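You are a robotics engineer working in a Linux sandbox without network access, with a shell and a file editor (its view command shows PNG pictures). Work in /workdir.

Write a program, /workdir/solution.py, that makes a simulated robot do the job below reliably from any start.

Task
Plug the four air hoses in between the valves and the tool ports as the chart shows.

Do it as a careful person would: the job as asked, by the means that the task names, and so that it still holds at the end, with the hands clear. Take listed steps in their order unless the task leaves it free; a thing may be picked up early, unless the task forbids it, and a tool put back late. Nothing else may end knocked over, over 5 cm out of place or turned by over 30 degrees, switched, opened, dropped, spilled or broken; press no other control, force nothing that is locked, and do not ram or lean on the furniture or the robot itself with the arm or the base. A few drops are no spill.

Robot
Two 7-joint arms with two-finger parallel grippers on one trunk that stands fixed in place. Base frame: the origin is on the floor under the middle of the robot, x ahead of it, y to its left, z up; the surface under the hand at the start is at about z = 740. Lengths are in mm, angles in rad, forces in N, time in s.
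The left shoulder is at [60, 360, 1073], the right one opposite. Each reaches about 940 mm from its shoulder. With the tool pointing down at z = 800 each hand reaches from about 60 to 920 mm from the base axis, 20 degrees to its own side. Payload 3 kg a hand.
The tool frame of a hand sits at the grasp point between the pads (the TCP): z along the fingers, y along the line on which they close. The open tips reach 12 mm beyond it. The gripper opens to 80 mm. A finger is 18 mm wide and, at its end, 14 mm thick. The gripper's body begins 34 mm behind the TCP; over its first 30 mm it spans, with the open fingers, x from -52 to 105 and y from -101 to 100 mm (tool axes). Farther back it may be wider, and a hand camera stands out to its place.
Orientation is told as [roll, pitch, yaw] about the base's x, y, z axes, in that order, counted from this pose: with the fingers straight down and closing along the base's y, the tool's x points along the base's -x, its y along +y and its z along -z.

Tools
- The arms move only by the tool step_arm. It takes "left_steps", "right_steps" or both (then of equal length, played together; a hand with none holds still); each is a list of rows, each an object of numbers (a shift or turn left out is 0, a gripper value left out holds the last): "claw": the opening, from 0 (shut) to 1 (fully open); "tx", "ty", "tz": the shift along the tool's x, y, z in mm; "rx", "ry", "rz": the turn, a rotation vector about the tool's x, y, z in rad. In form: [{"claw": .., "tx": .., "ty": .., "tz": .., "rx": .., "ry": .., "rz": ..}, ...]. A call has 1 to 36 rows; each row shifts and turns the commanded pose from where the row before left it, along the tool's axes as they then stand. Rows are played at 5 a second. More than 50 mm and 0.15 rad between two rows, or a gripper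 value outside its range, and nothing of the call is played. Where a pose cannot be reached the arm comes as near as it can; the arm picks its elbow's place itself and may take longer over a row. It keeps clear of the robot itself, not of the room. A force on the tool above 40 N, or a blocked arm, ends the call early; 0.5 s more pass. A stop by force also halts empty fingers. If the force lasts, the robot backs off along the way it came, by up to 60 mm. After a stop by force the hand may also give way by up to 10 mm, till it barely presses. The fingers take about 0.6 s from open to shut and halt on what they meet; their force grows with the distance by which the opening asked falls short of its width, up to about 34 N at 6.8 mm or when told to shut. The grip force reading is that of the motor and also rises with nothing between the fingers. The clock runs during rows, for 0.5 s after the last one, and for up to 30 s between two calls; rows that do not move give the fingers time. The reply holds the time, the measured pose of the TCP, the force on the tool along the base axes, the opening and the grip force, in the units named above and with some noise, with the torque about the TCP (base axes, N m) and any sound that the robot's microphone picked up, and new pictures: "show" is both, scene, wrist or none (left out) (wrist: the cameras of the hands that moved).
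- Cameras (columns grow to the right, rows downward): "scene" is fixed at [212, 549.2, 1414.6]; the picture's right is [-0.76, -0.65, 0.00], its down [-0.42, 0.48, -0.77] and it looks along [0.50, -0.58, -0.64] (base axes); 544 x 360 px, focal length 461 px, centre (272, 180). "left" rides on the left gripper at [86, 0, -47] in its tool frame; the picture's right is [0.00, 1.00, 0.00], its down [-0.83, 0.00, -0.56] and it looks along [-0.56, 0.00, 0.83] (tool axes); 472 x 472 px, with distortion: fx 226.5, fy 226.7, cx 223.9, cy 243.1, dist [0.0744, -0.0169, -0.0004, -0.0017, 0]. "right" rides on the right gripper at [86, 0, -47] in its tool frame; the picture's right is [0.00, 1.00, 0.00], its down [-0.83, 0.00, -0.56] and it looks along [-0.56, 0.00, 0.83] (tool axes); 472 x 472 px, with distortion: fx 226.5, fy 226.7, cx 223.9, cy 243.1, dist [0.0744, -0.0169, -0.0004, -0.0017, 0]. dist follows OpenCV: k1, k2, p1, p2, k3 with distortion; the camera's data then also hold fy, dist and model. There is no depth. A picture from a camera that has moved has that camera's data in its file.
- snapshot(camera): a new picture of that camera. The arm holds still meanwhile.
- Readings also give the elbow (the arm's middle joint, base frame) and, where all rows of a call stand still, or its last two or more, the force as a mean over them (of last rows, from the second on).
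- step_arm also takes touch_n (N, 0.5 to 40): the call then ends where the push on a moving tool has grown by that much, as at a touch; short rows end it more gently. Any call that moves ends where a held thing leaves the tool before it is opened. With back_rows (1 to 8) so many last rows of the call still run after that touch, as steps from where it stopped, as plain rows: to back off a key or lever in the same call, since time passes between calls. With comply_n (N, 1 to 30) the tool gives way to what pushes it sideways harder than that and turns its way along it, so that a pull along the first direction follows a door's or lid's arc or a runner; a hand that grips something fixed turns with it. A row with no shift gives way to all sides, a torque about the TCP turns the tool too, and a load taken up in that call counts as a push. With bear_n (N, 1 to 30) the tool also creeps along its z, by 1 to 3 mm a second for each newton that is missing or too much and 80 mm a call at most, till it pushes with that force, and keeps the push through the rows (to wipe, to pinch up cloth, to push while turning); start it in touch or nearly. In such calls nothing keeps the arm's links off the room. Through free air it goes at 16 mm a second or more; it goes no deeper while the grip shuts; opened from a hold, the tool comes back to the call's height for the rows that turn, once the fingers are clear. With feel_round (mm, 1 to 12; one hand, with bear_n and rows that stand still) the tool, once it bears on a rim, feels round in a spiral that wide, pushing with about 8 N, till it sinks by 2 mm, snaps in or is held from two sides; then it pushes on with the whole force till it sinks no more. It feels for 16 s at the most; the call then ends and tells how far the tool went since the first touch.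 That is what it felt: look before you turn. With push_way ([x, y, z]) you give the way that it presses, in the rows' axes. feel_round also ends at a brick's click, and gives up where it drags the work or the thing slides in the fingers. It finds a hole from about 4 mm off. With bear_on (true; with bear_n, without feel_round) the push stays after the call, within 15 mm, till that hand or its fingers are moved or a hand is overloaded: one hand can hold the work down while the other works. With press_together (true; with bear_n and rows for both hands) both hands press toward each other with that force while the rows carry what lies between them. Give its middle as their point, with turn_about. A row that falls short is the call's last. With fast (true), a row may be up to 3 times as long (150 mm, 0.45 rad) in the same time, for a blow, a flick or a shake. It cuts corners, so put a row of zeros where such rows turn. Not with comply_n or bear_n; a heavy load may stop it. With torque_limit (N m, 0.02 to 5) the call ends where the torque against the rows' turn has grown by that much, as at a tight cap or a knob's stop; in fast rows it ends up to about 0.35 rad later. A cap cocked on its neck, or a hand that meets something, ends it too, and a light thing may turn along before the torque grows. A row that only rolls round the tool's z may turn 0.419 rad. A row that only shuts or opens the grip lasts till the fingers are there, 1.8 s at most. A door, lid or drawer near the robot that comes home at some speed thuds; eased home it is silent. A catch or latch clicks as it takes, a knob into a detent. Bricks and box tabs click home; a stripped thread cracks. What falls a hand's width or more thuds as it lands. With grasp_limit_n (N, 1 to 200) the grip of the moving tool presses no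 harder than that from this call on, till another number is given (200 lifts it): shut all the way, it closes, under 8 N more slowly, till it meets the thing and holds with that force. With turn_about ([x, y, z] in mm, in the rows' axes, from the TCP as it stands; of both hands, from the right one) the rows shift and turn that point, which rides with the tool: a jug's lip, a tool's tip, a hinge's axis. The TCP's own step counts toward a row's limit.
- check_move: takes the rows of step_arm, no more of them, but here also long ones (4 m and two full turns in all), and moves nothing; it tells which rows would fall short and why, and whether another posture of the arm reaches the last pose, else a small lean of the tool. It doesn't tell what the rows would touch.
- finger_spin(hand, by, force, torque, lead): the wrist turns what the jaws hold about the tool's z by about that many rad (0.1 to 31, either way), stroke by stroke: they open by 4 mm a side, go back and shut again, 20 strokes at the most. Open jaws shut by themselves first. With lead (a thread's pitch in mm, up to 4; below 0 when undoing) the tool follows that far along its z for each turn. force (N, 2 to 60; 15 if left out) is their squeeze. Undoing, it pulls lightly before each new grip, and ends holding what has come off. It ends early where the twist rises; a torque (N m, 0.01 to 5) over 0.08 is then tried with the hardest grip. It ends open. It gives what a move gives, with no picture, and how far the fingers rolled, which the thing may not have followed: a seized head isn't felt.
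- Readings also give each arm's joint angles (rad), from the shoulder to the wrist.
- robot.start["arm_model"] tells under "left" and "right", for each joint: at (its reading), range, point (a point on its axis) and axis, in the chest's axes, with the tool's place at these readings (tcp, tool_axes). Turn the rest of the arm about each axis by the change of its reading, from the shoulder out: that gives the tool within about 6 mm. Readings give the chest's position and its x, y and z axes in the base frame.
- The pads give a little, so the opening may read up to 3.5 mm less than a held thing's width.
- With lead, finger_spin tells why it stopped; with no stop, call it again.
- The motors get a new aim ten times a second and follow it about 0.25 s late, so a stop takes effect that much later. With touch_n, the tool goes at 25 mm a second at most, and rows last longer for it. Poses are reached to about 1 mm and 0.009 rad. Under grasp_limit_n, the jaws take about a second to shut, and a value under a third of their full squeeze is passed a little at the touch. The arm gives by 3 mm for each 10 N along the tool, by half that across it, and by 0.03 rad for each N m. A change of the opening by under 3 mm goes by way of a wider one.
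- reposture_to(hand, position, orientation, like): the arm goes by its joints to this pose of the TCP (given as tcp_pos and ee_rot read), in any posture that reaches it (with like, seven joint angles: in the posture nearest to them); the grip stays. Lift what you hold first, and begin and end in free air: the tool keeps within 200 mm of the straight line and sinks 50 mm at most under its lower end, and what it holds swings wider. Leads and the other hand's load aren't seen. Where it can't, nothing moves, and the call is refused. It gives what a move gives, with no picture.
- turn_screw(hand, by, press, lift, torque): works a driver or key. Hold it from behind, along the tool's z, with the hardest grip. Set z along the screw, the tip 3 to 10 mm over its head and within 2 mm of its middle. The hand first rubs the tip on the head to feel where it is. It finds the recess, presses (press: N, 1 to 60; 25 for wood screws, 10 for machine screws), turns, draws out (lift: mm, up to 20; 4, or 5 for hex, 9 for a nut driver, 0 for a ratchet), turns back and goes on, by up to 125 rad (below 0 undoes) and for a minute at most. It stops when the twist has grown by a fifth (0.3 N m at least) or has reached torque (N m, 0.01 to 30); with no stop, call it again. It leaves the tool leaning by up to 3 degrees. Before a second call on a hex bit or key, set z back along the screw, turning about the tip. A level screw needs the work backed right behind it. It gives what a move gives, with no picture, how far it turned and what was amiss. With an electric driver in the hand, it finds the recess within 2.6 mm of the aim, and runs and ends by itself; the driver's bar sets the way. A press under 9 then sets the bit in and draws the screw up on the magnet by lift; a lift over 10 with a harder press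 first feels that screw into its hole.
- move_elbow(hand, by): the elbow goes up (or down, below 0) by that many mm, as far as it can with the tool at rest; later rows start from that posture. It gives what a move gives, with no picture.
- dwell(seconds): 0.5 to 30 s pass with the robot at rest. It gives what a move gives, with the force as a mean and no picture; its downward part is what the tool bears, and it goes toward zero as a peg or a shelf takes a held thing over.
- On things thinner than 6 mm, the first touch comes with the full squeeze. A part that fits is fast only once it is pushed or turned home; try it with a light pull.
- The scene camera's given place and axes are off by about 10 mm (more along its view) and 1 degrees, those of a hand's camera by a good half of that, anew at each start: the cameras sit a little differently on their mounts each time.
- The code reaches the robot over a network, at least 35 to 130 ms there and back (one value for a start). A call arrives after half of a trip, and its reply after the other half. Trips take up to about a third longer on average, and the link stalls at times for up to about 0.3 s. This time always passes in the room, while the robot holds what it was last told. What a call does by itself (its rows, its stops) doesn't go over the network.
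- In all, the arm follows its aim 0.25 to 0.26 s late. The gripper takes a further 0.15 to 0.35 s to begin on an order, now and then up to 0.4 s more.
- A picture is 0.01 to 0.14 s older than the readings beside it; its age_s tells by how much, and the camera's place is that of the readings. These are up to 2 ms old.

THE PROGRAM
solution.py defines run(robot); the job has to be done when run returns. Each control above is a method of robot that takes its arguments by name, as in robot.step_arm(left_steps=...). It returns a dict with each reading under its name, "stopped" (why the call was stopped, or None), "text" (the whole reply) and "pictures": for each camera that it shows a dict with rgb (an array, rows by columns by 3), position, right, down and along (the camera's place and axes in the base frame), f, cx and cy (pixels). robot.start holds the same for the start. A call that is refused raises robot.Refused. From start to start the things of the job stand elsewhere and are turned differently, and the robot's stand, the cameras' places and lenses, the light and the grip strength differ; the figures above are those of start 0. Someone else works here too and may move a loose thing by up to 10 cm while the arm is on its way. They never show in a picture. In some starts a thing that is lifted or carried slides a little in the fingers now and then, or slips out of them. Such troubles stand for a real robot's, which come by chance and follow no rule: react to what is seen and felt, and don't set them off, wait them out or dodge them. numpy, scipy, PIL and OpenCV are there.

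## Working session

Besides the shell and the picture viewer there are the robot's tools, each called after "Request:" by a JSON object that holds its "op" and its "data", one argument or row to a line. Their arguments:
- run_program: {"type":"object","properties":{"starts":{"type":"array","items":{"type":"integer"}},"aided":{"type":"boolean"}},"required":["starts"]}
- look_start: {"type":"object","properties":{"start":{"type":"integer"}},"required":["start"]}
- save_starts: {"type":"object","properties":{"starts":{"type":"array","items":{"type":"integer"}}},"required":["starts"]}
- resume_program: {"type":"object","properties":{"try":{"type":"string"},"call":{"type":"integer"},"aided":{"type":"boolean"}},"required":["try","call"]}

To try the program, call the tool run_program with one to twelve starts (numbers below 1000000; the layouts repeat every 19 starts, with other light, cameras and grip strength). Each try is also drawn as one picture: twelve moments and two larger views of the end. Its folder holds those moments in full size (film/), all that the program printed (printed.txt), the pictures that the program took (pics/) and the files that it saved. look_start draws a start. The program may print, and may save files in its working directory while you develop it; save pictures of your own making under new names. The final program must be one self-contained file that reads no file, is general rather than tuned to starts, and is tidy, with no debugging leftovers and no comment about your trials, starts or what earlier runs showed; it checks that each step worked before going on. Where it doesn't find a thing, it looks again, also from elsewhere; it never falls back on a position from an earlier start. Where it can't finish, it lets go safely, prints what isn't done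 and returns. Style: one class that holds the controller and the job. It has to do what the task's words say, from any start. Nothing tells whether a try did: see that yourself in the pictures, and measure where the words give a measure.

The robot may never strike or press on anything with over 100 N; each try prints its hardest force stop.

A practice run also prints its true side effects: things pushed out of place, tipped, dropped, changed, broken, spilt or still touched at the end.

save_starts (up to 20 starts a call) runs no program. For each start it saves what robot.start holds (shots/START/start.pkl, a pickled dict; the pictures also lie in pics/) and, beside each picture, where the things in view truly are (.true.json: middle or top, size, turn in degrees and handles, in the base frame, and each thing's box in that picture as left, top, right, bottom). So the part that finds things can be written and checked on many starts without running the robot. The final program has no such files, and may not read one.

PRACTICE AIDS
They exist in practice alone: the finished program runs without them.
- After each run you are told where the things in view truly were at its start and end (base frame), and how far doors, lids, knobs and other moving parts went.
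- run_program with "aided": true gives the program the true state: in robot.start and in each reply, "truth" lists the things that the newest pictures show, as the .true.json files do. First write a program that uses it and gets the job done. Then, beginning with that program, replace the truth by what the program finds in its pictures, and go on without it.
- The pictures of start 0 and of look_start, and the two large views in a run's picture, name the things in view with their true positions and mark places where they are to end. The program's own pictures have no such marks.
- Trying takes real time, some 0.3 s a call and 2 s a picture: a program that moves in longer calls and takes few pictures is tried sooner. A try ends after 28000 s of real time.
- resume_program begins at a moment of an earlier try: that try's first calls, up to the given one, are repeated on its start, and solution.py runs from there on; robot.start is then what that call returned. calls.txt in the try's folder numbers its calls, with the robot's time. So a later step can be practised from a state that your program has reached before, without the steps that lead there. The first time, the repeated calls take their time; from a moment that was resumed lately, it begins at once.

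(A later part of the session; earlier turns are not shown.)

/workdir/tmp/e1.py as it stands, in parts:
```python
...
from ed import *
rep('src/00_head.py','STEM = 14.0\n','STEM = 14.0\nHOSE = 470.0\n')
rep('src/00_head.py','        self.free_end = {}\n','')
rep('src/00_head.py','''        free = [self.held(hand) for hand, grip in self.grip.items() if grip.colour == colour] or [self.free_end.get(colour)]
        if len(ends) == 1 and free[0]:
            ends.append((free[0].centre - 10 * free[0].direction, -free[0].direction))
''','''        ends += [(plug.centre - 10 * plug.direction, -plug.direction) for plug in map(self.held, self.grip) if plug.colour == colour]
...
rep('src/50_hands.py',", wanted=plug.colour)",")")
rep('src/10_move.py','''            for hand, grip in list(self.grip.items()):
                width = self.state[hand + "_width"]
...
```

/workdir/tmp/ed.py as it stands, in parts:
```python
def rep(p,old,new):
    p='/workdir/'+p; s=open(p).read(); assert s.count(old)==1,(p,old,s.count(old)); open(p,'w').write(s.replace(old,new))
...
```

```bash
cd /workdir && cat src/55_table.py src/60_plan.py src/65_regain.py src/70_job.py
```

```text
    # ------------------------------------------------------------------ from the table

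    def scan(self, hand, y, colours, lying=True):
        """Looks over the table this far to the left of the blocks' middle. Returns the views and the loose plugs by colour."""
        middle = self.on_block("port", [0, y, 5])
        views = self.look(hand, middle, [(180 - SIDE[hand] * turn, tilt, distance + further) for further in (0, 130) for turn, tilt, distance in (
            (0, -15, 310), (-35, -5, 310), (35, -10, 330), (0, 0, 380), (-60, 0, 350))], 2)
        found = {}
        for colour in colours if views else ():
            plugs = [plug for plug in self.find_plugs(views, colour, middle - [200, 220, -3], middle + [200, 220, 18 if lying else 90], lying)
                     if plug.score > (0.4 if lying else 0.46) and plug.centre[2] > self.ground(plug.centre)][:2]
            if plugs:
                found[colour], self.side[colour] = plugs, HANDS[int(plugs[0].centre[1] < self.blocks["port"][1])]
                self.loose[colour] = self.hose_points(views[0], colour, plugs)
        return views, found

    def search(self, colour, colours):
        """Looks where the hose was last seen, then everywhere else. Returns the hand that found it, its views and the plugs."""
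        near = self.side.get(colour, HANDS[0])
        for hand, y, lying in ((near, 320, True), (near, 260, False), (near, 40, False), (self.other(near), 320, True),
                               (self.other(near), 260, False), (self.other(near), 40, False), (near, 430, False)):
            views, found = self.scan(hand, SIDE[hand] * y, colours, lying)
            if colour in found:
                return hand, views, found
        raise Trouble(f"the {colour} hose was not found")

    def rank(self, colour):
        """Inner ports first, the furthest from the hose first: the hand needs the row beside a port free."""
        port = self.chart[colour]["port"]
        return 10 * (port in (0, 3)) + (port if self.side.get(colour) == "right" else 3 - port) / 3

    def pick_up(self, colours):
        """Takes whichever of the hoses that are due lies freest: ready to plug in if it can, else from above."""
        self.colour = min(colours, key=self.rank)
        hand, views, found = self.search(self.colour, colours)
        options = []
        for colour, plugs in found.items():
            covered = any(sum(self.covers(view, other, colour) - 2 * self.covers(view, colour, other) for view in views) > 3
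                          for other in set(found) - {colour})
            grasps = [(strand, (90, 270), 4.5 + strand.behind / 100) for strand in self.strands(views, plugs)]
            for plug in plugs:
                inner = any(SIDE[hand] * (twin.centre - plug.centre) @ np.cross(UP, plug.direction) < -1 for twin in plugs)
                grasps += [(plug, (GRIP_ANGLE,), 0.8 * inner), (plug, (90, 75, 105, 270), 2.5 + 0.8 * inner)]
            for plug, angles, bother in grasps:
                for option in self.grasp_options(plug, angles)[:2]:
                    option.cost += bother + 4 * covered + self.rank(colour)
                    options.append(option)
        for option in sorted(options, key=lambda option: option.cost)[:16]:
            self.colour = option.plug.colour
            if self.take(hand, option):
                return
        raise Trouble(f"the {self.colour} hose is out of reach")

    def put_down(self, hand):
        """Lays a hose that has no end in a socket back on the table."""
        self.dangle(hand)
        p, axes = self.pose(hand)
        place = self.on_block("valve", [10, SIDE[hand] * 350, 110])
        self.glide(hand, [(p - 120 * UP, axes), (place, axes)])
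        self.creep(hand, place - 60 * UP, touch=4, step=8)
        self.side[self.colour] = hand
        self.let_go(hand, OPENING)

    # ------------------------------------------------------------------ from hand to hand

    def holding(self, grip, azimuth, slope):
        """Tool axes in which the plug's tip points that many degrees from straight down, towards the azimuth."""
        if grip.angle > 180:
            return self.leaning(azimuth + 180, slope + grip.angle - 360)
        return self.leaning(azimuth, grip.angle - slope)

    def hangs_free(self, holder):
        p = self.pose(holder)[0]
        return abs(p[1] - self.blocks["port"][1]) > 190 and p[2] > self.table + 345

    def dangle(self, holder):
        """Lifts a hose until its other plug hangs beside the blocks, towards the other hand."""
        grip, (p, axes) = self.grip[holder], self.pose(holder)
        goal, tilt = self.on_block("port", [-10, SIDE[holder] * 345, 400]), np.degrees(np.arcsin(-axes[2, 0]))
        inward = self.unit((self.resting(holder)[0] - p) * [1, 1, 0])
        self.use(holder)
        for back, lean, turn, slope in itertools.product((0, 110), (-15, tilt), (90, 55), (GRIP_ANGLE, 70)):
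            if self.ground(p, 30) > self.table or SIDE[holder] * (goal[1] - p[1]) > 200:
                level = self.table + ARCH_TOP + 260
                stops = [np.r_[p[:2], level] + back * inward, np.r_[goal[:2], level]]
            else:
                stops = [np.r_[goal[0] - back, p[1], max(p[2], goal[2] - 30)], goal]
            lifted = self.leaning(self.azimuth(axes), lean)
            final = self.holding(grip, 180 - SIDE[holder] * turn, slope + grip.behind / 2)
            up = [(p + 20 * UP, axes), (stops[0], lifted)]
            over = [(np.mean(stops, 0), self.midway(lifted, final)), (stops[1], final), (goal, final)]
            if self.reachable({holder: up + over}):
                self.glide(holder, up)
                return self.glide(holder, over)
        raise Trouble(f"the {holder} hand cannot lift the hose")

    def settle(self, holder):
        """Waits until the hanging plug is still, and returns a view of it."""
        view = self.snap(holder)
        for _ in range(6):
            self.state.update(self.robot.dwell(seconds=2.3))
            last, view = view, self.snap(holder)
            change = cv2.GaussianBlur(view.rgb.astype(np.float32) - last.rgb, (0, 0), 1.5)
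            if (abs(change - np.median(change, (0, 1))).max(2) > 14).sum() < 25:
                break
        return view

    def hanging_end(self, holder, target=None):
        """Finds the plug that hangs lowest from the hose in this hand, or None."""
        taker, held = self.other(holder), self.held(holder)
        if target is None:
            behind = -self.unit(held.direction * [1, 1, 0] + 0.3 * self.heading(self.azimuth(self.pose(holder)[1])))
            target = held.centre + 90 * behind - 190 * UP
        self.loose[held.colour] = np.array([[*(target + rise * UP), 70, 0.1] for rise in range(-60, 200, 30)])
        across = SIDE[holder] * (held.centre[1] - self.blocks["port"][1]) < 0
        views, facing = [self.settle(holder)], 180 + SIDE[holder] * (60 if across else 30)
        for turns, tilts in zip(((-25, -40, -10), (25, 40, 15), (0, 55), (-35, 35)), ((60, 45), (60, 45), (30, 45), (45, 30)) if across
                                else ((15, 30), (15, 30), (45, 30), (60, 45))):
            views += self.look(taker, target, [(facing + SIDE[holder] * turn, tilt, distance) for distance in (250, 300)
                                               for turn in turns for tilt in tilts], 1, dip=10)
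            plugs = []
            for plug in self.find_plugs(views, held.colour, target - [140, 140, 130], target + [140, 140, 130]) if len(views) > 2 else ():
                clear = [view for view in views if self.certainty([view], plug) > 0.42]
                if len(clear) > 1 and plug.direction[2] < -0.5 and plug.centre[2] < held.centre[2] - 50:
                    plugs.append(self.refine_plug(clear, held.colour, plug.centre, plug.direction))
            if plugs:
                plug = min(plugs, key=lambda plug: plug.centre[2] - 300 * plug.score)
                hose = self.curve(plug.centre - 10 * plug.direction, -plug.direction, held.centre, -held.direction, 140)
                self.loose[held.colour] = np.concatenate([*map(self.plug_points, plugs), np.c_[hose, np.tile([3.0, 0.15], (len(hose), 1))]])
                return plug
        return None

    def take_other_end(self, holder):
        """The free hand takes the plug that hangs from the hose; the holder brings it to where that is easy."""
        if not self.hangs_free(holder):
            self.dangle(holder)
        taker, plug, target = self.other(holder), None, None
        side = np.sign(self.pose(holder)[0][1] - self.blocks["port"][1])
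        spot = self.on_block("port", [-60, side * 255, 230] if side == SIDE[holder] else [-25, side * 330, 250])
        facing = 180 + SIDE[holder] * (50 if side == SIDE[holder] else 70)
        for _ in range(2):
            plug = self.hanging_end(holder, target)
            options = [option for option in self.grasp_options(plug, (GRIP_ANGLE,)) if option.width == OPENING] if plug else []
            for option in options:
                option.cost += (0.04 * abs(self.azimuth(option.pose[1]) - facing)
                                + 0.3 * max(0, HAND_GAP + 10 - self.between(self.pose(holder), option.pose)))
            for option in sorted(options, key=lambda option: option.cost)[:6]:
                if option.cost < 4 + min(self.troubles, 4) and self.take(taker, option):
                    return
            self.use(holder)
            p, axes = self.pose(holder)
            shift = spot - plug.centre if plug else self.random.uniform(-30, 30, 3)
            shift = next((part * shift for part in (1, 0.6, 0.3) if self.reachable({holder: [(p + part * shift, axes)]})), 0 * shift)
            self.glide(holder, [(p + shift, axes)])
            target = plug.centre + shift if plug else None
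        raise Trouble(f"the other end of the {self.colour} hose could not be taken")

    def hand_over(self, giver):
        """Lets the plug that is not held ready hang down from the other hand, to take it anew."""
        keeper = self.other(giver)
        p, axes = self.pose(keeper)
        place, azimuth = np.r_[p[:2], max(p[2], self.table + 390)], self.azimuth(axes)
        away = self.bearing(self.pose(giver)[0] - p)
        if SIDE[giver] * (p[1] - self.blocks["port"][1]) > 190:
            place, azimuth, away = self.on_block("port", [-80, SIDE[giver] * 235, 390]), 180 + SIDE[giver] * 45, SIDE[giver] * 60
        self.partner = np.zeros((0, 5))
        for turn, slope, out in itertools.product((90, 55), (20, GRIP_ANGLE), (160, 200)):
            beside = place + out * self.heading(away) - 40 * UP
            goals = {keeper: (place, self.holding(self.grip[keeper], azimuth, 0)),
                     giver: (beside, self.holding(self.grip[giver], 180 - SIDE[giver] * turn, slope))}
            ways = {hand: [goal] for hand, goal in goals.items()}
            if self.between(*goals.values()) > HAND_GAP and self.reachable(ways):
                self.move(ways, step=15, turn=0.08)
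                break
        self.let_go(giver, OPENING)

    # ------------------------------------------------------------------ to the sockets

    def leans(self, hand, key):
        """The azimuths from which a hand can bring its plug down into a socket, with how crowded each is; best first."""
        grip, mouth = self.grip[hand], self.socket(*key)
        poses = [self.upright_pose(grip, mouth + rise * UP, azimuth) for azimuth in LEANS[hand] for rise in (-14, 25, 70, 130, 200)]
        crowded = self.crowding(poses, 27.0, 2.0, held=grip.colour) + 0.1 * self.crowding(poses, 27.0, 12.0, held=grip.colour)
        costs = crowded.reshape(-1, 5).max(1) + 0.004 * abs(LEANS[hand] - 180 + SIDE[hand] * 70)
        return sorted(zip(costs, LEANS[hand]))

    def carrying(self, goals):
        """The ways on which both hands take a hose up, across above the other hoses, and down to their goals (tip, azimuth)."""
        level = self.table + ARCH_TOP + 30
        tips = np.array([[self.held(hand).tip for hand in HANDS], [goals[hand][0] for hand in HANDS]])
        middles, spans = tips.mean(1), (tips[:, 1] - tips[:, 0]) * [1, 1, 0]
        bearings = self.bearing(spans[0]) + np.array([0, self.wrap(self.bearing(spans[1]) - self.bearing(spans[0]))])
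        widths = [max(190.0, np.linalg.norm(spans[0])), np.linalg.norm(spans[1])]
        ways = {}
        for index, hand in enumerate(HANDS):
            stops = np.c_[middles[:, :2], bearings, widths, [self.azimuth(self.pose(hand)[1]), goals[hand][1]]]
            ways[hand], extra = [], tips[1, index, 2] - tips[1, :, 2].min()
            for part, height in ((0, max(level, tips[0, index, 2])), (0.33, level), (0.67, level), (1, level + extra)):
                x, y, bearing, width, azimuth = stops[0] + part * (stops[1] - stops[0])
                tip = [x, y, height] + (index - 0.5) * width * self.heading(bearing)
                ways[hand].append(self.upright_pose(self.grip[hand], tip, azimuth))
            ways[hand].append(self.upright_pose(self.grip[hand], *goals[hand]))
        return ways

    def carry(self, colour):
        """Brings one plug over its socket and the other near its own. Returns the hand that goes first."""
        self.partner, plans = np.zeros((0, 5)), []
        for keys in itertools.permutations(self.chart[colour].items()):
            keys = dict(zip(HANDS, keys))
            for leans in itertools.product(*(self.leans(hand, keys[hand])[:3] for hand in HANDS)):
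                azimuths = {hand: azimuth for hand, (_, azimuth) in zip(HANDS, leans)}
                for first, (out, rise) in itertools.product(HANDS, ((0, 0), (50, 20), (100, 40), (140, 60))):
                    goals = {hand: (self.socket(*keys[hand]) + 25 * UP + (hand != first) * (out * self.heading(azimuth) + rise * UP), azimuth)
                             for hand, azimuth in azimuths.items()}
                    low = {hand: self.upright_pose(self.grip[hand], tip - 39 * (hand == first) * UP, azimuth)
                           for hand, (tip, azimuth) in goals.items()}
                    gap = self.between(*low.values())
                    plans.append(Record(cost=sum(cost for cost, _ in leans) + 0.01 * out + 0.1 * max(0, HAND_GAP - gap),
                                        keys=keys, goals=goals, low=low, first=first, gap=gap, out=out))
        for plan in sorted(plans, key=lambda plan: plan.cost)[:30]:
            ways = self.carrying(plan.goals)
            if self.reachable({hand: [*way, plan.low[hand]] for hand, way in ways.items()}):
                for hand in HANDS:
                    self.grip[hand].key, self.grip[hand].azimuth = plan.keys[hand], plan.goals[hand][1]
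                self.plan = plan
                self.move({hand: way[:-1] for hand, way in ways.items()}, step=20, turn=0.08)
                self.move({hand: way[-1:] for hand, way in ways.items()}, step=15, turn=0.08)
                return plan.first
        raise Trouble(f"no way was found for the {colour} hose")

    def finish(self, hand):
        """Plugs in the end that is left once the other one is seated."""
        grip = self.grip[hand]
        key = next(key for key in self.chart[grip.colour].items() if key not in self.seated)
        mouth = self.socket(*key)
        self.use(hand)
        for _, azimuth in sorted(self.leans(hand, key), key=lambda lean: lean[0] + 0.02 * abs(lean[1] - self.azimuth(self.pose(hand)[1])))[:5]:
            way = self.route(hand, self.upright_pose(grip, mouth + 25 * UP, azimuth), load=self.load(grip), heights=(0, 30),
                             onward=[self.upright_pose(grip, mouth - 14 * UP, azimuth)], held=grip.colour, limit=12.0)
            if way:
                self.move({hand: way}, step=12, turn=0.08)
                return self.plug_in(hand, key, azimuth)
        raise Trouble(f"no way was found for the free end of the {grip.colour} hose")

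    @staticmethod
    def load(grip):
        """The held plug with its hose as a box in the tool frame."""
        return [(grip.centre - 45 * grip.direction, (8, 8, 82), grip.angle)]

    # ------------------------------------------------------------------ a free end that has dropped

    def trace(self, views, colour, foot):
        """Points every 10 mm along the hose that rises from a seated plug, and how well each shows."""
        maps = [cv2.GaussianBlur(self.colour_map(view, colour) * self.open_sight(view) + 0.4 * (1 - self.open_sight(view)), (0, 0), 0.8)
                for view in views]
        paths, ahead, total = np.r_[foot, 1.0][None, None], UP[None], np.zeros(1)
        for _ in range(int(HOSE / 10)):
            turned = self.unit(ahead[:, None] + self.random.normal(0, 0.17, (len(paths), 30, 3)))
            ends = paths[:, -1, None, :3] + 10 * turned
            seen = np.sort([self.sample(image, self.project(view, ends), 0.3) for image, view in zip(maps, views)], 0)
            seen = (seen.mean(0) + seen[len(views) // 4]) / 2
            scores = (total[:, None] + seen - 2 * (1 - (turned * ahead[:, None]).sum(2)) - (ends[..., 2] < self.ground(ends) - 2)).ravel()
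            ends, turned, order = np.dstack([ends, seen]).reshape(-1, 4), turned.reshape(-1, 3), np.argsort(-scores)
            cells = np.round(np.c_[ends[:, :3] / 2, turned * 6])[order]
            best = order[np.sort(np.unique(cells, axis=0, return_index=True)[1])[:400]]
            paths, ahead, total = np.concatenate([paths[best // 30], ends[best, None]], 1), turned[best], scores[best]
        return paths[0, :, :3], paths[0, :, 3]

    def offering(self, holder, grip, foot, key):
        """How a hand best holds up a hose that rises from foot, so that the other can take the plug and bring it to its socket."""
        taker, plans, run = self.other(holder), [], HOSE - grip.behind
        ready, mouth = self.usual_grip(grip.colour), self.socket(*key)
        lean_cost, lean = self.leans(taker, ready, key)[0]
        for turn, slope, roll in itertools.product(range(-60, 61, 20), (70, 95), (0, 30)):
            away = self.bearing(mouth - foot) + turn
            axes = self.holding(grip, away, slope)
            outward = np.sign((self.resting(holder)[0] - foot) @ self.heading(away - 90))
            pose = (foot + run * (0.4 * self.heading(away) + 0.76 * UP),
                    Rotation.from_rotvec(np.radians(roll * outward) * self.heading(away)).as_matrix() @ axes)
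            if abs(self.azimuth(pose[1]) - 180) < 115:
                spot = pose[0] + grip.behind * (0.45 * self.heading(away) - (1.25 - slope / 150) * UP)
                takes = [(spot, self.leaning(azimuth, 55)) for azimuth in LEANS[taker][::2]]
                costs = self.crowding(takes, OPENING, 10.0, held=grip.colour) + 0.01 * abs(LEANS[taker][::2] - lean) + [
                    0.1 * max(0, HAND_GAP + 30 - self.between(pose, take)) for take in takes]
                cost = lean_cost + costs.min() + self.crowding([pose], 6.0, held=grip.colour)[0] + 0.005 * np.linalg.norm(spot - mouth)
                plans.append(Record(cost=cost + self.random.random() * min(self.troubles, 4) / 2, pose=pose, spot=spot,
                                    facing=LEANS[taker][::2][costs.argmin()]))
        return next((plan for plan in sorted(plans, key=lambda plan: plan.cost)[:8] if self.possible(holder, plan.pose)), None)

    def regain(self):
        """With one end seated and the other dropped: one hand lifts the hose, and the other takes the plug that then hangs."""
        colour = self.colour
        done, key = sorted(self.chart[colour].items(), key=lambda key: key not in self.seated)
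        foot, views = self.socket(*done) + 34 * UP, []
        self.loose[colour] = np.array([[*(foot + rise * UP), 130, 0.1] for rise in (0, 50, 100)])
        for hand, turns in itertools.product(HANDS, ((70, 55, 85), (10, 25, 0))):
            views += self.look(hand, foot + 40 * UP, [(180 - SIDE[hand] * turn, tilt, distance) for distance in (380, 430)
                                                      for turn in turns for tilt in (15, 25, 5)], 1, dip=8)
        if len(views) < 3:
            raise Trouble(f"the {colour} hose cannot be looked at")
        path, seen = self.trace(views, colour, foot)
        self.loose[colour], self.partner = np.c_[path, np.tile([3.0, 0.15], (len(path), 1))], np.zeros((0, 5))
        strands = [Record(colour=colour, centre=path[i], direction=self.unit(path[i + 2] - path[i - 2]), behind=HOSE - 10.0 * i,
                          lying=path[i, 2] < self.ground(path[i]) + 15) for i in range(23, 32, 2) if seen[i - 2:i + 3].mean() > 0.35]
        choices = []
        for holder, angle in itertools.product(HANDS, (60, 90, 270, 300)):
            options = sorted((option for strand in strands for option in self.grasp_options(strand, (angle,))[:6]), key=lambda option: option.cost)
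            option = next((option for option in options[:10] if self.possible(holder, option.pose)), None)
            plan = option and self.offering(holder, Record(colour=colour, angle=angle, behind=option.plug.behind), foot, key)
            if plan:
                choices.append((option.cost + plan.cost, holder, option, plan))
        for _, holder, option, plan in sorted(choices, key=lambda choice: choice[0]):
            if self.take(holder, option):
                p, axes = self.pose(holder)
                middle = np.r_[(p + plan.pose[0])[:2] / 2, max(p[2], plan.pose[0][2] - 30)]
                self.move({holder: [(middle, self.midway(axes, plan.pose[1])), plan.pose]}, step=5, turn=0.06, touch_n=12)
                if self.take_hanging(holder, self.hanging_end(holder, plan.spot, plan.facing), plan.facing):
                    return
                break
        raise Trouble(f"the dropped end of the {colour} hose could not be taken")

    # ------------------------------------------------------------------ the job

    def connected(self, colour):
        return all(key in self.seated for key in self.chart[colour].items())

    def advance(self, colours):
        """Does the next step, whatever state the hose at hand is in."""
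        hands, started = list(self.grip), self.colour in colours and self.colour in self.seated.values()
        if len(hands) == 2:
            for hand in hands:
                if not self.grip[hand].ready:
                    return self.hand_over(hand)
            first = self.carry(self.colour)
            self.plug_in(first, self.grip[first].key, self.grip[first].azimuth)
        elif hands and not started:
            (self.put_down if self.troubles > self.grip[hands[0]].troubles + 2 else self.take_other_end)(hands[0])
        elif hands and self.grip[hands[0]].ready:
            self.finish(hands[0])
        elif started:
            raise RuntimeError("regain")
        else:
            self.pick_up(colours)

    def recover(self):
        """Backs off the hands that hold nothing."""
        for hand in set(HANDS) - set(self.grip):
            if self.miss(hand, self.resting(hand)) > 50:
                self.let_go(hand, max(27.0, self.state[hand + "_width"]))

    def run(self):
        self.survey()
        for hand in HANDS[::-1]:
            self.scan(hand, SIDE[hand] * 320, COLOURS)
        self.work()

    def work(self):
        while colours := [colour for colour in COLOURS if not self.connected(colour)]:
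            seated = len(self.seated)
            try:
                self.advance(colours)
            except (Trouble, self.robot.Refused) as trouble:
                print(f"Trying again: {trouble}")
                self.troubles += 1
                self.recover()
            if len(self.seated) > seated:
                self.troubles = 0
        for hand in HANDS:
            self.rest(hand)
```

```bash
cd /workdir && cat dev/hook.py dev/x2.py dev/x3.py dev/mk.sh dev/rs.sh dev/o.sh dev/lv.py dev/lint.py
```

```text
import pickle, time, traceback
np.set_printoptions(precision=1, suppress=True, linewidth=200)


import builtins
OUT = []
def print(*a):
    OUT.append(' '.join(map(str, a)))
RESUME = None
LIMIT = 7
KEEP = ('posture', 'mount', 'table', 'blocks', 'seated', 'free_end', 'loose', 'side', 'chart', 'grip', 'colour')


class Counter:
    def __init__(s, robot): s.robot, s.n, s.start, s.Refused = robot, 0, robot.start, robot.Refused
    def __getattr__(s, name):
        def call(**k):
            s.n += 1
            s.last = {'text': 'refused'}; s.last = getattr(s.robot, name)(**k)
            return s.last
        return call


class Dev(HoseJob):
    def check(s, name):
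        st = {k: getattr(s, k) for k in KEEP}
        st['free_end'] = {c: Record(**{k: v for k, v in vars(p).items() if k != 'views'}) for c, p in s.free_end.items()}
        s.marks[s.robot.n] = pickle.dumps(st); s.say('==', name, 'call', s.robot.n)
    def __init__(s, robot):
        super().__init__(Counter(robot)); s.marks = {}
        if RESUME:
            import base64, zlib
            s.robot.n = RESUME[0]; vars(s).update(pickle.loads(zlib.decompress(base64.b64decode(RESUME[1]))))
        s.log = []; s.tag = ''; s.t0 = time.time(); s.checks = 0; s.calls = 0
    def say(s, *a): print(f'[{s.state["clock"]:.0f}]', *a)
    def tplugs(s, col):
        return [(t['centre'], t['yaw'], t['tilt']) for t in s.state.get('truth', []) if t['name'] == col + ' hose plug']
    def snap(s, hand):
        v = super().snap(hand)
        import inspect
        s.log.append(dict(name=inspect.stack()[1].function + '/' + inspect.stack()[2].function, tag=s.tag, cam=hand, pic=s.state['pictures'][hand], st={k: x for k, x in s.state.items() if k not in ('pictures', 'arm_model')}, seated=dict(s.seated)))
        v.index = len(s.log) - 1
        return v
    def reachable(s, ways):
        ok = super().reachable(ways); s.checks += 1
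        if not ok: s.say('      unreachable', __import__('re').sub(r'row (\d+)(, \d+)*', r'row \1', s.robot.last['text'].replace(' hand would fall short', '').replace('\n', ' '))[:260], 'of', max(map(len, s.rows(ways, 40, 0.14).values())))
        return ok
    def play(s, rows, **o):
        s.calls += 1; hand = list(rows)[0]
        try: r = super().play(rows, **o)
        except Trouble:
            s.say('SLIP', {h: (s.pose(h)[0], s.state[h + '_width'], s.state[h + '_contact_force']) for h in rows}, s.state['stopped'], s.state.get('heard')); raise
        if o.get('bear_n', 0) > 2 or (r['stopped'] and o.get('touch_n', 9) > 3) or r.get('heard'):
            s.say('   ', hand, {k: v for k, v in o.items() if k not in ('push_way', 'turn_about')}, s.pose(hand)[0], 'F', r[hand + '_contact_force'], r.get('heard') or '', (r['stopped'] or '')[30:110])
        return r
    def check_grip(s, hand):
        g = s.grip[hand]; super().check_grip(hand); p, R = s.pose(hand); s.log[-1]['grip'] = dict(vars(g))
        T = s.tplugs(g.colour); msg = ''
        if T:
            c, yaw, tilt = min(T, key=lambda t: np.linalg.norm(t[0] - p)); e = (np.array(c) - p) @ R - g.centre - 13.5 * g.direction
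            msg = f'err along {e @ g.direction:.1f} across {e @ np.cross([0, 1, 0], g.direction):.1f} tilt {tilt}'
        s.say('   held', f'#{len(s.log)-1} w={s.state[hand + "_width"]} slid', round(float((g.centre - s.usual_grip('').centre) @ g.direction), 1), msg)

    def scene(s):
        s.state.update(s.robot.snapshot(camera='scene'))
    def dump(s):
        pickle.dump(dict(log=s.log, marks=s.marks, mount=s.mount, blocks=s.blocks, table=s.table), open('log.pkl', 'wb'))
        print('real', round(time.time() - s.t0), 'calls', s.calls, 'checks', s.checks, 'views', len(s.log))
    def scan(s, hand, y, colours, lying=True):
        V, F = super().scan(hand, y, colours, lying)
        cov = {a[:3] + '>' + b[:3]: sum(s.covers(v, a, b) for v in V) for a in F for b in F if a != b}
        s.say('scan', hand, y, lying, [v.index for v in V], cov, ' '.join(c + ' ' + ' '.join('%d,%d,%d/%d/%.2f' % (*p.centre, s.bearing(p.direction), p.score) for p in P) for c, P in F.items()))
        return V, F
    def take(s, hand, o):
        t = s.state['clock']; msg = ('take', hand, o.plug.colour, o.pose[0].round(), 'az', round(s.azimuth(o.pose[1])), 'tilt', round(np.degrees(np.arccos(-o.pose[1][2, 2]))), 'w', o.width, 'angle', o.angle, 'behind', round(o.plug.behind), 'cost', round(o.cost, 1))
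        s.say(*msg); n = len(OUT) - 1; ok = super().take(hand, o)
        if not ok: OUT[n] += ' unreachable'
        return ok
    def settle(s, holder):
        t = s.state['clock']; v = super().settle(holder); s.waited = round(s.state['clock'] - t); return v
    def hanging_end(s, holder, target=None):
        n = len(s.log); p = super().hanging_end(holder, target); T = s.tplugs(s.colour)
        if p: s.say('hanging', s.pose(holder)[0].round(), f'waited {s.waited} #{[v.index for v in p.views]}', (p.centre + 13.5 * p.direction).round(), 'dir', round(s.bearing(p.direction)), round(np.degrees(np.arccos(-p.direction[2]))), round(p.score, 2), [(t[0], t[2]) for t in T if np.linalg.norm(t[0] - s.pose(holder)[0]) > 40])
        else: s.say('hanging NOT FOUND', s.pose(holder)[0].round(), n, len(s.log), T)
        return p
    def hand_over(s, giver):
        super().hand_over(giver); s.say('handed over', {h: s.pose(h)[0].round() for h in HANDS}); s.scene()
    def carry(s, colour):
        f = super().carry(colour); p = s.plan
        s.say('carried', f, list(p.keys.values()), [int(g[1]) for g in p.goals.values()], 'out', p.out, 'gap', round(p.gap), 'cost', round(p.cost, 1)); return f
    def plug_in(s, hand, key, az):
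        s.say('plug_in', hand, key, az); super().plug_in(hand, key, az); s.scene()
        T = s.tplugs(s.colour); m = s.socket(*key)
        s.say('SEATED', key, s.snapped, [t[0][2] for t in T if np.linalg.norm(t[0] - m) < 30])
    def recover(s):
        s.say('RECOVER', {h: s.state[h + '_width'] for h in HANDS}); s.scene()
        s.count = getattr(s, 'count', 0) + 1
        if s.count > LIMIT: raise RuntimeError('too many')
        super().recover()
    def advance(s, colours):
        s.check(f'{s.colour} held {list(s.grip)} seated {len(s.seated)}')
        if s.state['clock'] > 2600: raise RuntimeError('too long')
        super().advance(colours)


def run(robot):
    s = Dev(robot)
    try:
        (s.work if RESUME else s.run)(); s.say('END')
    except Exception:
        print(traceback.format_exc()[-500:])
    s.scene(); s.dump(); open('out.txt', 'w').write('\n'.join(OUT) + '\n')
    builtins.print('seated', len(s.seated), [l[14:80] if l.startswith('Trying') else l[-90:] for l in OUT if l.startswith(('Trying', 'Could', 'real')) or 'Error' in l])

LIMIT = 12
_fin, _pi = Dev.finish, Dev.plug_in
DROPPED = set()
def drop(s, hand):
    DROPPED.add(s.colour); s.say('DROP', hand, s.held(hand).tip.round()); del s.grip[hand]
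    s.play({hand: [{'claw': 0.4}] + [{}] * 8}); s.count = getattr(s, 'count', 0) - 1
    raise Trouble('dropped on purpose')
def fin(s, hand):
    if s.colour not in DROPPED and (len(s.seated) // 2 + MODE(s)) % 2 == 0: drop(s, hand)
    _fin(s, hand)
def pi(s, hand, key, az):
    if s.colour not in DROPPED and len(s.seated) % 2: drop(s, hand)
    _pi(s, hand, key, az)
MODE = lambda s: int(s.robot.start['left_tcp_pos'][0] * 10) % 2
Dev.finish, Dev.plug_in = fin, pi
#!/bin/bash
cd /workdir; cat src/*.py dev/hook.py "$@" > solution.py; python -c "import ast;ast.parse(open('solution.py').read())"
#!/bin/bash
# rs.sh RUN CALL [extra]: build solution.py resuming with the program state at that checkpoint
cd /workdir; dev/mk.sh dev/x2.py $3
python - "$1" "$2" <<'F'
import sys,pickle,base64,zlib
m=pickle.load(open(f'runs/{sys.argv[1]}/log.pkl','rb'))['marks']; n=int(sys.argv[2])
s=open('solution.py').read().replace('RESUME = None',f'RESUME = ({n}, {base64.b64encode(zlib.compress(m[n])).decode()!r})')
open('solution.py','w').write(s)
F
#!/bin/bash
# o.sh RUN FROM TO : digest of out.txt between robot times
awk -v a=${2:-0} -v b=${3:-99999} '{ if (match($0,/^\[[0-9]+\]/)) t=substr($0,2,RLENGTH-2)+0; if (t>=a && t<=b) print }' /workdir/runs/$1/out.txt | grep -vE "${4:-zzzz}" | sed 's/prior mid \[[^]]*\] [0-9]* //; s/; the commanded.*//; s/it sank and bears again.*/sank/; s/the force on the tool changed by as much as was asked/touch/; s/\.0\b//g; s/  */ /g' | cut -c1-170
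import sys,pickle; sys.path.insert(0,'/workdir/dev')
from mont import *
D=pickle.load(open(f'/workdir/runs/{sys.argv[1]}/log.pkl','rb')); L=D['log']
I=[int(a) for a in sys.argv[2:]]
if not I:
    for i,l in enumerate(L): print(i,l['name'],l['cam'],l['st']['clock'],l['tag'])
else:
    ims=[]
    for i in I:
        im=np.ascontiguousarray(L[i]['pic']['rgb'][::-1,::-1,::-1]); cv2.putText(im,str(i),(4,16),0,.6,(0,255,0),2); ims.append(im)
    mont(ims,min(len(ims),4 if len(ims)>6 else 3),'/workdir/tmp/m.png',0.8 if len(ims)>3 else 1)
import ast,re,glob
src=''.join(open(f).read() for f in sorted(glob.glob('/workdir/src/*.py'))); t=ast.parse(src)
defs={n.name for n in ast.walk(t) if isinstance(n,ast.FunctionDef)}
store={n.attr for n in ast.walk(t) if isinstance(n,ast.Attribute) and isinstance(n.ctx,ast.Store)}
used={n.attr for n in ast.walk(t) if isinstance(n,ast.Attribute) and isinstance(n.value,ast.Name) and n.value.id=='self' and isinstance(n.ctx,ast.Load)}
names={n.id for n in ast.walk(t) if isinstance(n,ast.Name) and isinstance(n.ctx,ast.Load)}
import builtins
bound={n.id for n in ast.walk(t) if isinstance(n,ast.Name) and isinstance(n.ctx,ast.Store)}|{a.arg for n in ast.walk(t) if isinstance(n,ast.arguments) for a in n.args+n.kwonlyargs+[x for x in (n.vararg,n.kwarg) if x]}|defs|set(dir(builtins))|{(a.asname or a.name) for n in ast.walk(t) if isinstance(n,(ast.Import,ast.ImportFrom)) for a in n.names}|{n.name for n in ast.walk(t) if isinstance(n,(ast.ClassDef,ast.ExceptHandler))}
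print('undefined',used-defs-store,names-bound,'unused',defs-used-names-{'__init__','run'},{x.id for n in t.body if isinstance(n,ast.Assign) for x in n.targets}-names,'lines',src.count('\n'))
```

```bash
cd /workdir && python - <<'E'
s=open('tmp/e1.py').read()
s=s.replace("""rep('src/00_head.py','STEM = 14.0\\n','STEM = 14.0\\nHOSE = 470.0\\n')\n""","").replace("""rep('src/00_head.py','        self.free_end = {}\\n','')\n""","").replace("'src/00_head.py'","'src/10_move.py'")
open('tmp/e1b.py','w').write(s)
E
cp -r src tmp/src_bak; cp -r dev tmp/dev_bak; python tmp/e1b.py && python dev/lint.py && dev/mk.sh dev/x2.py dev/x3.py && cat dev/x2.py | head -50; cat src/30_survey.py
```

```text
undefined set() set() unused set() set() lines 1360
    def scan(s, hand, y, colours, lying=True):
        V, F = super().scan(hand, y, colours, lying)
        cov = {a[:3] + '>' + b[:3]: sum(s.covers(v, a, b) for v in V) for a in F for b in F if a != b}
        s.say('scan', hand, y, lying, [v.index for v in V], cov, ' '.join(c + ' ' + ' '.join('%d,%d,%d/%d/%.2f' % (*p.centre, s.bearing(p.direction), p.score) for p in P) for c, P in F.items()))
        return V, F
    def take(s, hand, o):
        t = s.state['clock']; msg = ('take', hand, o.plug.colour, o.pose[0].round(), 'az', round(s.azimuth(o.pose[1])), 'tilt', round(np.degrees(np.arccos(-o.pose[1][2, 2]))), 'w', o.width, 'angle', o.angle, 'behind', round(o.plug.behind), 'cost', round(o.cost, 1))
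        s.say(*msg); n = len(OUT) - 1; ok = super().take(hand, o)
        if not ok: OUT[n] += ' unreachable'
        return ok
    def settle(s, holder):
        t = s.state['clock']; v = super().settle(holder); s.waited = round(s.state['clock'] - t); return v
    def hanging_end(s, holder, target, facing):
        n = len(s.log); p = super().hanging_end(holder, target, facing); T = s.tplugs(s.colour)
        if p: s.say('hanging', s.pose(holder)[0].round(), f'waited {s.waited} #{[v.index for v in p.views]}', (p.centre + 13.5 * p.direction).round(), 'dir', round(s.bearing(p.direction)), round(np.degrees(np.arccos(-p.direction[2]))), round(p.score, 2), [(t[0], t[2]) for t in T if np.linalg.norm(t[0] - s.pose(holder)[0]) > 40])
        else: s.say('hanging NOT FOUND', s.pose(holder)[0].round(), n, len(s.log), T)
        return p
    def trace(s, views, colour, foot):
        P, seen = super().trace(views, colour, foot); s.say('trace', [v.index for v in views], P[[15, 26, 36, -1]].round().tolist(), ''.join(str(min(9, int(x * 10))) for x in seen), [(t[0], t[2]) for t in s.tplugs(colour) if np.linalg.norm(t[0] - foot) > 30]); return P, seen
    def offering(s, holder, grip, foot, key):
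        p = super().offering(holder, grip, foot, key)
        if p: s.say('  offer', holder, grip.angle, grip.behind, p.pose[0].round(), 'az', round(s.azimuth(p.pose[1])), 'spot', p.spot.round(), p.facing, 'cost', round(p.cost, 1))
        return p
    def hand_over(s, giver):
        super().hand_over(giver); s.say('handed over', {h: s.pose(h)[0].round() for h in HANDS}); s.scene()
    def carry(s, colour):
        f = super().carry(colour); p = s.plan
        s.say('carried', f, list(p.keys.values()), [int(g[1]) for g in p.goals.values()], 'out', p.out, 'gap', round(p.gap), 'cost', round(p.cost, 1)); return f
    def plug_in(s, hand, key, az):
        s.say('plug_in', hand, key, az); super().plug_in(hand, key, az); s.scene()
        T = s.tplugs(s.colour); m = s.socket(*key)
        s.say('SEATED', key, s.snapped, [t[0][2] for t in T if np.linalg.norm(t[0] - m) < 30])
    def recover(s):
        s.say('RECOVER', {h: s.state[h + '_width'] for h in HANDS}); s.scene()
        s.count = getattr(s, 'count', 0) + 1
        if s.count > LIMIT: raise RuntimeError('too many')
        super().recover()
    def advance(s, colours):
        s.check(f'{s.colour} held {list(s.grip)} seated {len(s.seated)}')
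        if s.state['clock'] > 2600: raise RuntimeError('too long')
        super().advance(colours)


def run(robot):
    s = Dev(robot)
    try:
        (s.work if RESUME else s.run)(); s.say('END')
    except Exception:
        print(traceback.format_exc()[-500:])
    s.scene(); s.dump(); open('out.txt', 'w').write('\n'.join(OUT) + '\n')
    # ------------------------------------------------------------------ the blocks and the chart

    def on_block(self, name, points, pose=None):
        pose = self.blocks[name] if pose is None else pose
        return Rotation.from_rotvec([0, 0, pose[3]]).apply(np.reshape(points, (-1, 3))).reshape(np.shape(points)) + pose[:3]

    @staticmethod
    def label_corners(name):
        block = BLOCKS[name]
        return np.array([[[sx * block.label[0] / 2, (1.5 - i) * block.pitch + sy * block.label[1] / 2, block.label_z]
                          for sx, sy in ((1, 1), (1, -1), (-1, -1), (-1, 1))] for i in range(4)])

    def socket(self, name, index):
        block = BLOCKS[name]
        return self.on_block(name, [block.socket_x, (1.5 - index) * block.pitch, SOCKET_TOP])

    def green_block(self, view):
        """The middle of the green block as this view shows it, or None."""
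        mask = cv2.morphologyEx((self.colour_map(view, "green") > 0.5).astype(np.uint8), cv2.MORPH_CLOSE, np.ones((7, 7)))
        for outline in sorted(cv2.findContours(mask, cv2.RETR_EXTERNAL, cv2.CHAIN_APPROX_NONE)[0], key=len, reverse=True)[:4]:
            points = self.on_plane(view, outline[:, 0], self.table + BLOCK_TOP)
            middle, size, _ = cv2.minAreaRect(points[:, :2].astype(np.float32))
            if 200 < max(size) < 420 and 50 < min(size) < 170 and np.hypot(*middle) < 1100:
                return np.array([*middle, self.table + BLOCK_TOP])
        return None

    def match_block(self, view, name, around):
        """The rough pose of a block, from its row of labels in a view from above."""
        block, step = BLOCKS[name], 2.0
        x, y = np.meshgrid(np.arange(-18, 19, step), np.arange(-160, 161, step), indexing="ij")
        beside = np.min([abs(y - (1.5 - i) * block.pitch) for i in range(4)], 0)
        outside = np.maximum(abs(x) - block.label[0] / 2, beside - block.label[1] / 2)
        template = np.where(outside < 0, 0.8, 0.15 if name == "port" else np.where(outside < 5, 0.0, 0.7)).astype(np.float32)
        u, v = np.meshgrid(np.arange(-230, 231, step), np.arange(-330, 331, step), indexing="ij")
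        grid = np.stack([u, v, np.full_like(u, block.label_z)], -1)
        best = (0.0, None)
        for yaw in np.radians(np.arange(-50, 51, 2.0)):
            frame = np.array([around[0], around[1], self.table, yaw])
            flat = self.sample(self.colour_map(view, "white"), self.project(view, self.on_block(name, grid, frame)), 0.7)
            _, score, _, (col, row) = cv2.minMaxLoc(cv2.matchTemplate(flat, template, cv2.TM_CCOEFF_NORMED))
            if score > best[0]:
                best = (score, np.r_[self.on_block(name, [u[row, col] + 18, v[row, col] + 160, 0], frame), yaw])
        return best

    def white_quads(self, view):
        """The corners of all light four-sided patches, to a fraction of a pixel."""
        light, found = self.colour_map(view, "white"), []
        for level in np.arange(0.35, 1.4, 0.1):
            for outline in cv2.findContours((light > level).astype(np.uint8), cv2.RETR_CCOMP, cv2.CHAIN_APPROX_NONE)[0]:
                area = -cv2.contourArea(outline, True)
                if not 250 < area < 12000:
                    continue
                hull = cv2.convexHull(outline)
                quad = cv2.approxPolyDP(hull, 0.025 * cv2.arcLength(hull, True), True)[:, 0].astype(np.float32)
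                if (len(quad) == 4 and min(area, cv2.contourArea(quad)) > 0.9 * cv2.contourArea(hull)
                        and quad.min() > 4 and quad.max() < len(light) - 5
                        and all(np.linalg.norm(quad.mean(0) - other.mean(0)) > 6 for other in found)):
                    found.append(quad)
        return [self.sharpen_quad(view, self.sharpen_quad(view, quad)) for quad in found]

    def sharpen_quad(self, view, quad):
        lines, across = [], np.arange(-2.5, 2.51, 0.25)
        for a, b in zip(quad, np.roll(quad, -1, 0)):
            normal = self.unit([b[1] - a[1], a[0] - b[0]])
            normal *= np.sign(normal @ (a - quad.mean(0)))
            along = a + np.linspace(0.15, 0.85, 12)[:, None] * (b - a)
            values = self.sample(self.colour_map(view, "white"), along[:, None] + across[:, None] * normal)
            fall = np.maximum(values[:, :-1] - values[:, 1:], 0) ** 2 + 1e-12
            edge = self.undistort(view, along + (fall @ (across[:-1] + 0.125) / fall.sum(1))[:, None] * normal)
            normal = np.linalg.svd(edge - edge.mean(0))[2][1]
            lines.append([*normal, -normal @ edge.mean(0)])
        corners = np.cross(np.roll(lines, 1, 0), lines)
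        return self.project(view, view.p + corners / corners[:, 2:] @ view.axes.T)

    def adjust(self, views):
        """Fits the mounts of the hand cameras and the poses of the blocks to the corners of the labels."""
        quads = [self.white_quads(view) for view in views]

        def apply(x):
            self.mount = {"left": x[:6], "right": x[6:12]}
            self.blocks = {"valve": x[[12, 13, 14, 15]], "port": x[[16, 17, 14, 18]]}
            for view in views:
                self.remount(view, self.mount[view.camera])
            return np.concatenate([self.on_block(name, self.label_corners(name)) for name in BLOCKS])

        def errors(x):
            labels = apply(x)
            return np.concatenate([(self.project(view, labels[index]) - quad).ravel() for view, index, quad in pairs]
                                  + [0.3 * x[:12] / np.tile([6, 6, 6, 0.01, 0.01, 0.01], 2)])

        x = np.r_[self.mount["left"], self.mount["right"], self.blocks["valve"], self.blocks["port"][[0, 1, 3]]]
        for reach in (24.0, 8.0, 2.5):
            labels, pairs = apply(x), []
            for view, found in zip(views, quads):
                for (index, label), quad in itertools.product(enumerate(labels), found):
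                    seen = self.on_plane(view, quad, label[0, 2])
                    shift = seen.mean(0) - label.mean(0)
                    gaps = np.linalg.norm(label[:, None] + shift - seen, axis=2)
                    if np.linalg.norm(shift) < reach and gaps.min(1).max() < 1.5 + reach / 5:
                        pairs.append((view, index, quad[gaps.argmin(1)]))
            counts = [sum(view.camera == hand and index // 4 == block for view, index, _ in pairs)
                      for hand in HANDS for block in (0, 1)]
            if min(counts) < 4:
                return False
            fit = least_squares(errors, x, loss="soft_l1", f_scale=0.4, x_scale="jac")
            x = fit.x
        apply(x)
        self.table = x[14]
        return np.median(abs(fit.fun)) < 0.6

    def label_pictures(self, views, name):
        """For each label of a block its upright picture, from the view that shows it largest."""
        pictures = []
        for corners in self.on_block(name, self.label_corners(name)):
            down, right = np.meshgrid(np.linspace(0.06, 0.94, 36), np.linspace(0.03, 0.97, 96 if name == "port" else 36), indexing="ij")
            grid = corners[0] + right[..., None] * (corners[1] - corners[0]) + down[..., None] * (corners[3] - corners[0])
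            layers = [self.sample(self.colour_map(view, "grey"), self.project(view, grid)) for view in views]
            pictures.append(np.median([(layer - layer.mean()) / (layer.std() + 1e-6) for layer in layers], 0).astype(np.float32))
        return pictures

    def chart_bars(self, view, colour):
        """The two ends, in reading order, of each straight level bar of that colour."""
        reading, bars = np.cross(view.axes[:, 2], UP), []
        count, parts = cv2.connectedComponents((self.colour_map(view, colour) > 0.4).astype(np.uint8))
        for part in np.flatnonzero(np.bincount(parts.ravel())[1:] > 80) + 1:
            points = self.undistort(view, np.argwhere(parts == part)[:, ::-1])
            axes = np.linalg.svd(points - points.mean(0), full_matrices=False)[2]
            along, across = axes @ (points - points.mean(0)).T
            if along.std() > 10 * across.std():
                ends = points.mean(0) + np.percentile(along, [0.5, 99.5])[:, None] * axes[0]
                bars.append(ends[np.argsort(ends @ (reading @ view.axes)[:2])])
        return bars

    def chart_cells(self, view):
        """For each colour the upright pictures of the number and the word at the ends of its bar."""
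        def cell(transform, left, right, row, half, width):
            grid = np.stack(np.meshgrid(np.linspace(left, right, width), np.linspace(row - half, row + half, 40)), -1)
            flat = cv2.perspectiveTransform(grid, transform)
            return self.project(view, view.p + np.dstack([flat, np.ones(flat.shape[:2])]) @ view.axes.T)

        best = (0.5, None, None)
        for bars in itertools.product(*(self.chart_bars(view, colour) for colour in COLOURS[:3])):
            order = np.argsort([-bar.mean(0) @ view.axes[2, :2] for bar in bars])
            ends = np.concatenate([bars[i] for i in order])
            for black in range(4):
                rows = [row for row in range(4) if row != black]
                model = np.array([[end, row] for row in rows for end in (0.0, 1.0)])
                transform = cv2.findHomography(model, ends)[0]
                if transform is None:
                    continue
                misfit = abs(cv2.perspectiveTransform(model[None], transform)[0] - ends).max() * view.lens[0, 0]
                dark = self.sample(self.colour_map(view, "grey"), cell(transform, 0.05, 0.95, black, 0.2, 40), 1.0)
                score = 1 - np.percentile(dark.min(0), 90) / np.percentile(dark, 90) - 0.05 * misfit
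                if score > best[0]:
                    best = (score, transform, dict(zip([COLOURS[i] for i in order] + ["black"], rows + [black])))
        _, transform, rows = best
        if transform is None:
            return None
        grey = self.colour_map(view, "grey")
        return {"valve": [self.sample(grey, cell(transform, -0.28, -0.04, rows[colour], 0.38, 40)) for colour in COLOURS],
                "port": [self.sample(grey, cell(transform, 0.98, 1.76, rows[colour], 0.45, 110)) for colour in COLOURS]}

    @staticmethod
    def digit_likeness(label, cell):
        """How well two digits match once both are scaled to the same box."""
        shapes = []
        for picture in (label, cell):
            ink = picture < (np.percentile(picture, 3) + np.percentile(picture, 75)) / 2
            count, _, boxes, middles = cv2.connectedComponentsWithStats(ink.astype(np.uint8))
            if count < 2:
                return 0.0
            off_centre = np.linalg.norm(middles[1:] - np.array(picture.shape[::-1]) / 2, axis=1)
            x, y, width, height, _ = boxes[1 + np.argmax(boxes[1:, 4] / (3 + off_centre))]
            shapes.append(cv2.GaussianBlur(cv2.resize(picture[y:y + height, x:x + width], (16, 24)), (0, 0), 1.2).ravel())
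        return np.corrcoef(shapes)[0, 1]

    @staticmethod
    def word_likeness(label, cell):
        """How well the word on a label matches that in a cell of the chart, whatever its size."""
        return max(cv2.matchTemplate(cell, cv2.resize(label[5:-5, 3:-3], (width, height), interpolation=cv2.INTER_AREA),
                                     cv2.TM_CCOEFF_NORMED).max() for width in range(70, 104, 2) for height in range(18, 34, 2))

    def read_chart(self, view, labels):
        """For each colour its valve and its port, or None if this view leaves doubt."""
        cells = self.chart_cells(view)
        if cells is None:
            return None
        chart = {colour: {} for colour in COLOURS}
        for name, likeness in (("valve", self.digit_likeness), ("port", self.word_likeness)):
            scores = np.array([[likeness(label, cell) for label in labels[name]] for cell in cells[name]])
            ranking = sorted((scores[range(4), choice].sum(), choice) for choice in itertools.permutations(range(4)))
            if ranking[-1][0] < 2.2 or ranking[-1][0] - ranking[-2][0] < 0.2:
                return None
            for colour, index in zip(COLOURS, ranking[-1][1]):
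                chart[colour][name] = index
        return chart

    def find_green_block(self):
        for camera, picture in self.robot.start["pictures"].items():
            middle = self.green_block(self.make_view(camera, picture))
            if middle is not None:
                return middle
        for hand, y in itertools.product(HANDS, (50, 300)):
            for view in self.look(hand, np.array([730.0, SIDE[hand] * y, self.table]), [(180, -10, 380)], 1):
                middle = self.green_block(view)
                if middle is not None:
                    return middle
        raise Trouble("the tool ports were not found")

    def survey(self):
        """Finds the blocks and the true places of the hand cameras, and reads the chart."""
        target, views = self.find_green_block() + [-40, 0, 6], []
        for further in (0, 35, -25):
            for hand in HANDS:
                turn = SIDE[hand] * (1 + further / 150)
                views += self.look(hand, target, [(180, -5, 300 + further), (180 + 35 * turn, 0, 280 + further),
                                                  (180 - 65 * turn, 0, 270 + further), (180, 25, 270 + further)], 4)
            for name in BLOCKS:
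                self.blocks[name] = max((self.match_block(view, name, target) for view in views[::4]), key=lambda fit: fit[0])[1]
            if self.adjust(views):
                break
            self.blocks = {}
        else:
            raise Trouble("the blocks were not found")
        labels = {name: self.label_pictures(views, name) for name in BLOCKS}
        for hand, y, turn, distance in (("right", 0, 0, 430), ("left", 120, 0, 400), ("right", -120, 0, 400),
                                        ("left", 300, -15, 430), ("right", -300, 15, 430), ("left", 0, -25, 340)):
            for view in self.look(hand, self.on_block("port", [300, y, 130]), [(180 + turn, 35, distance)], 1):
                self.chart = self.read_chart(view, labels)
                if self.chart:
                    return
        raise Trouble("the chart could not be read")
```

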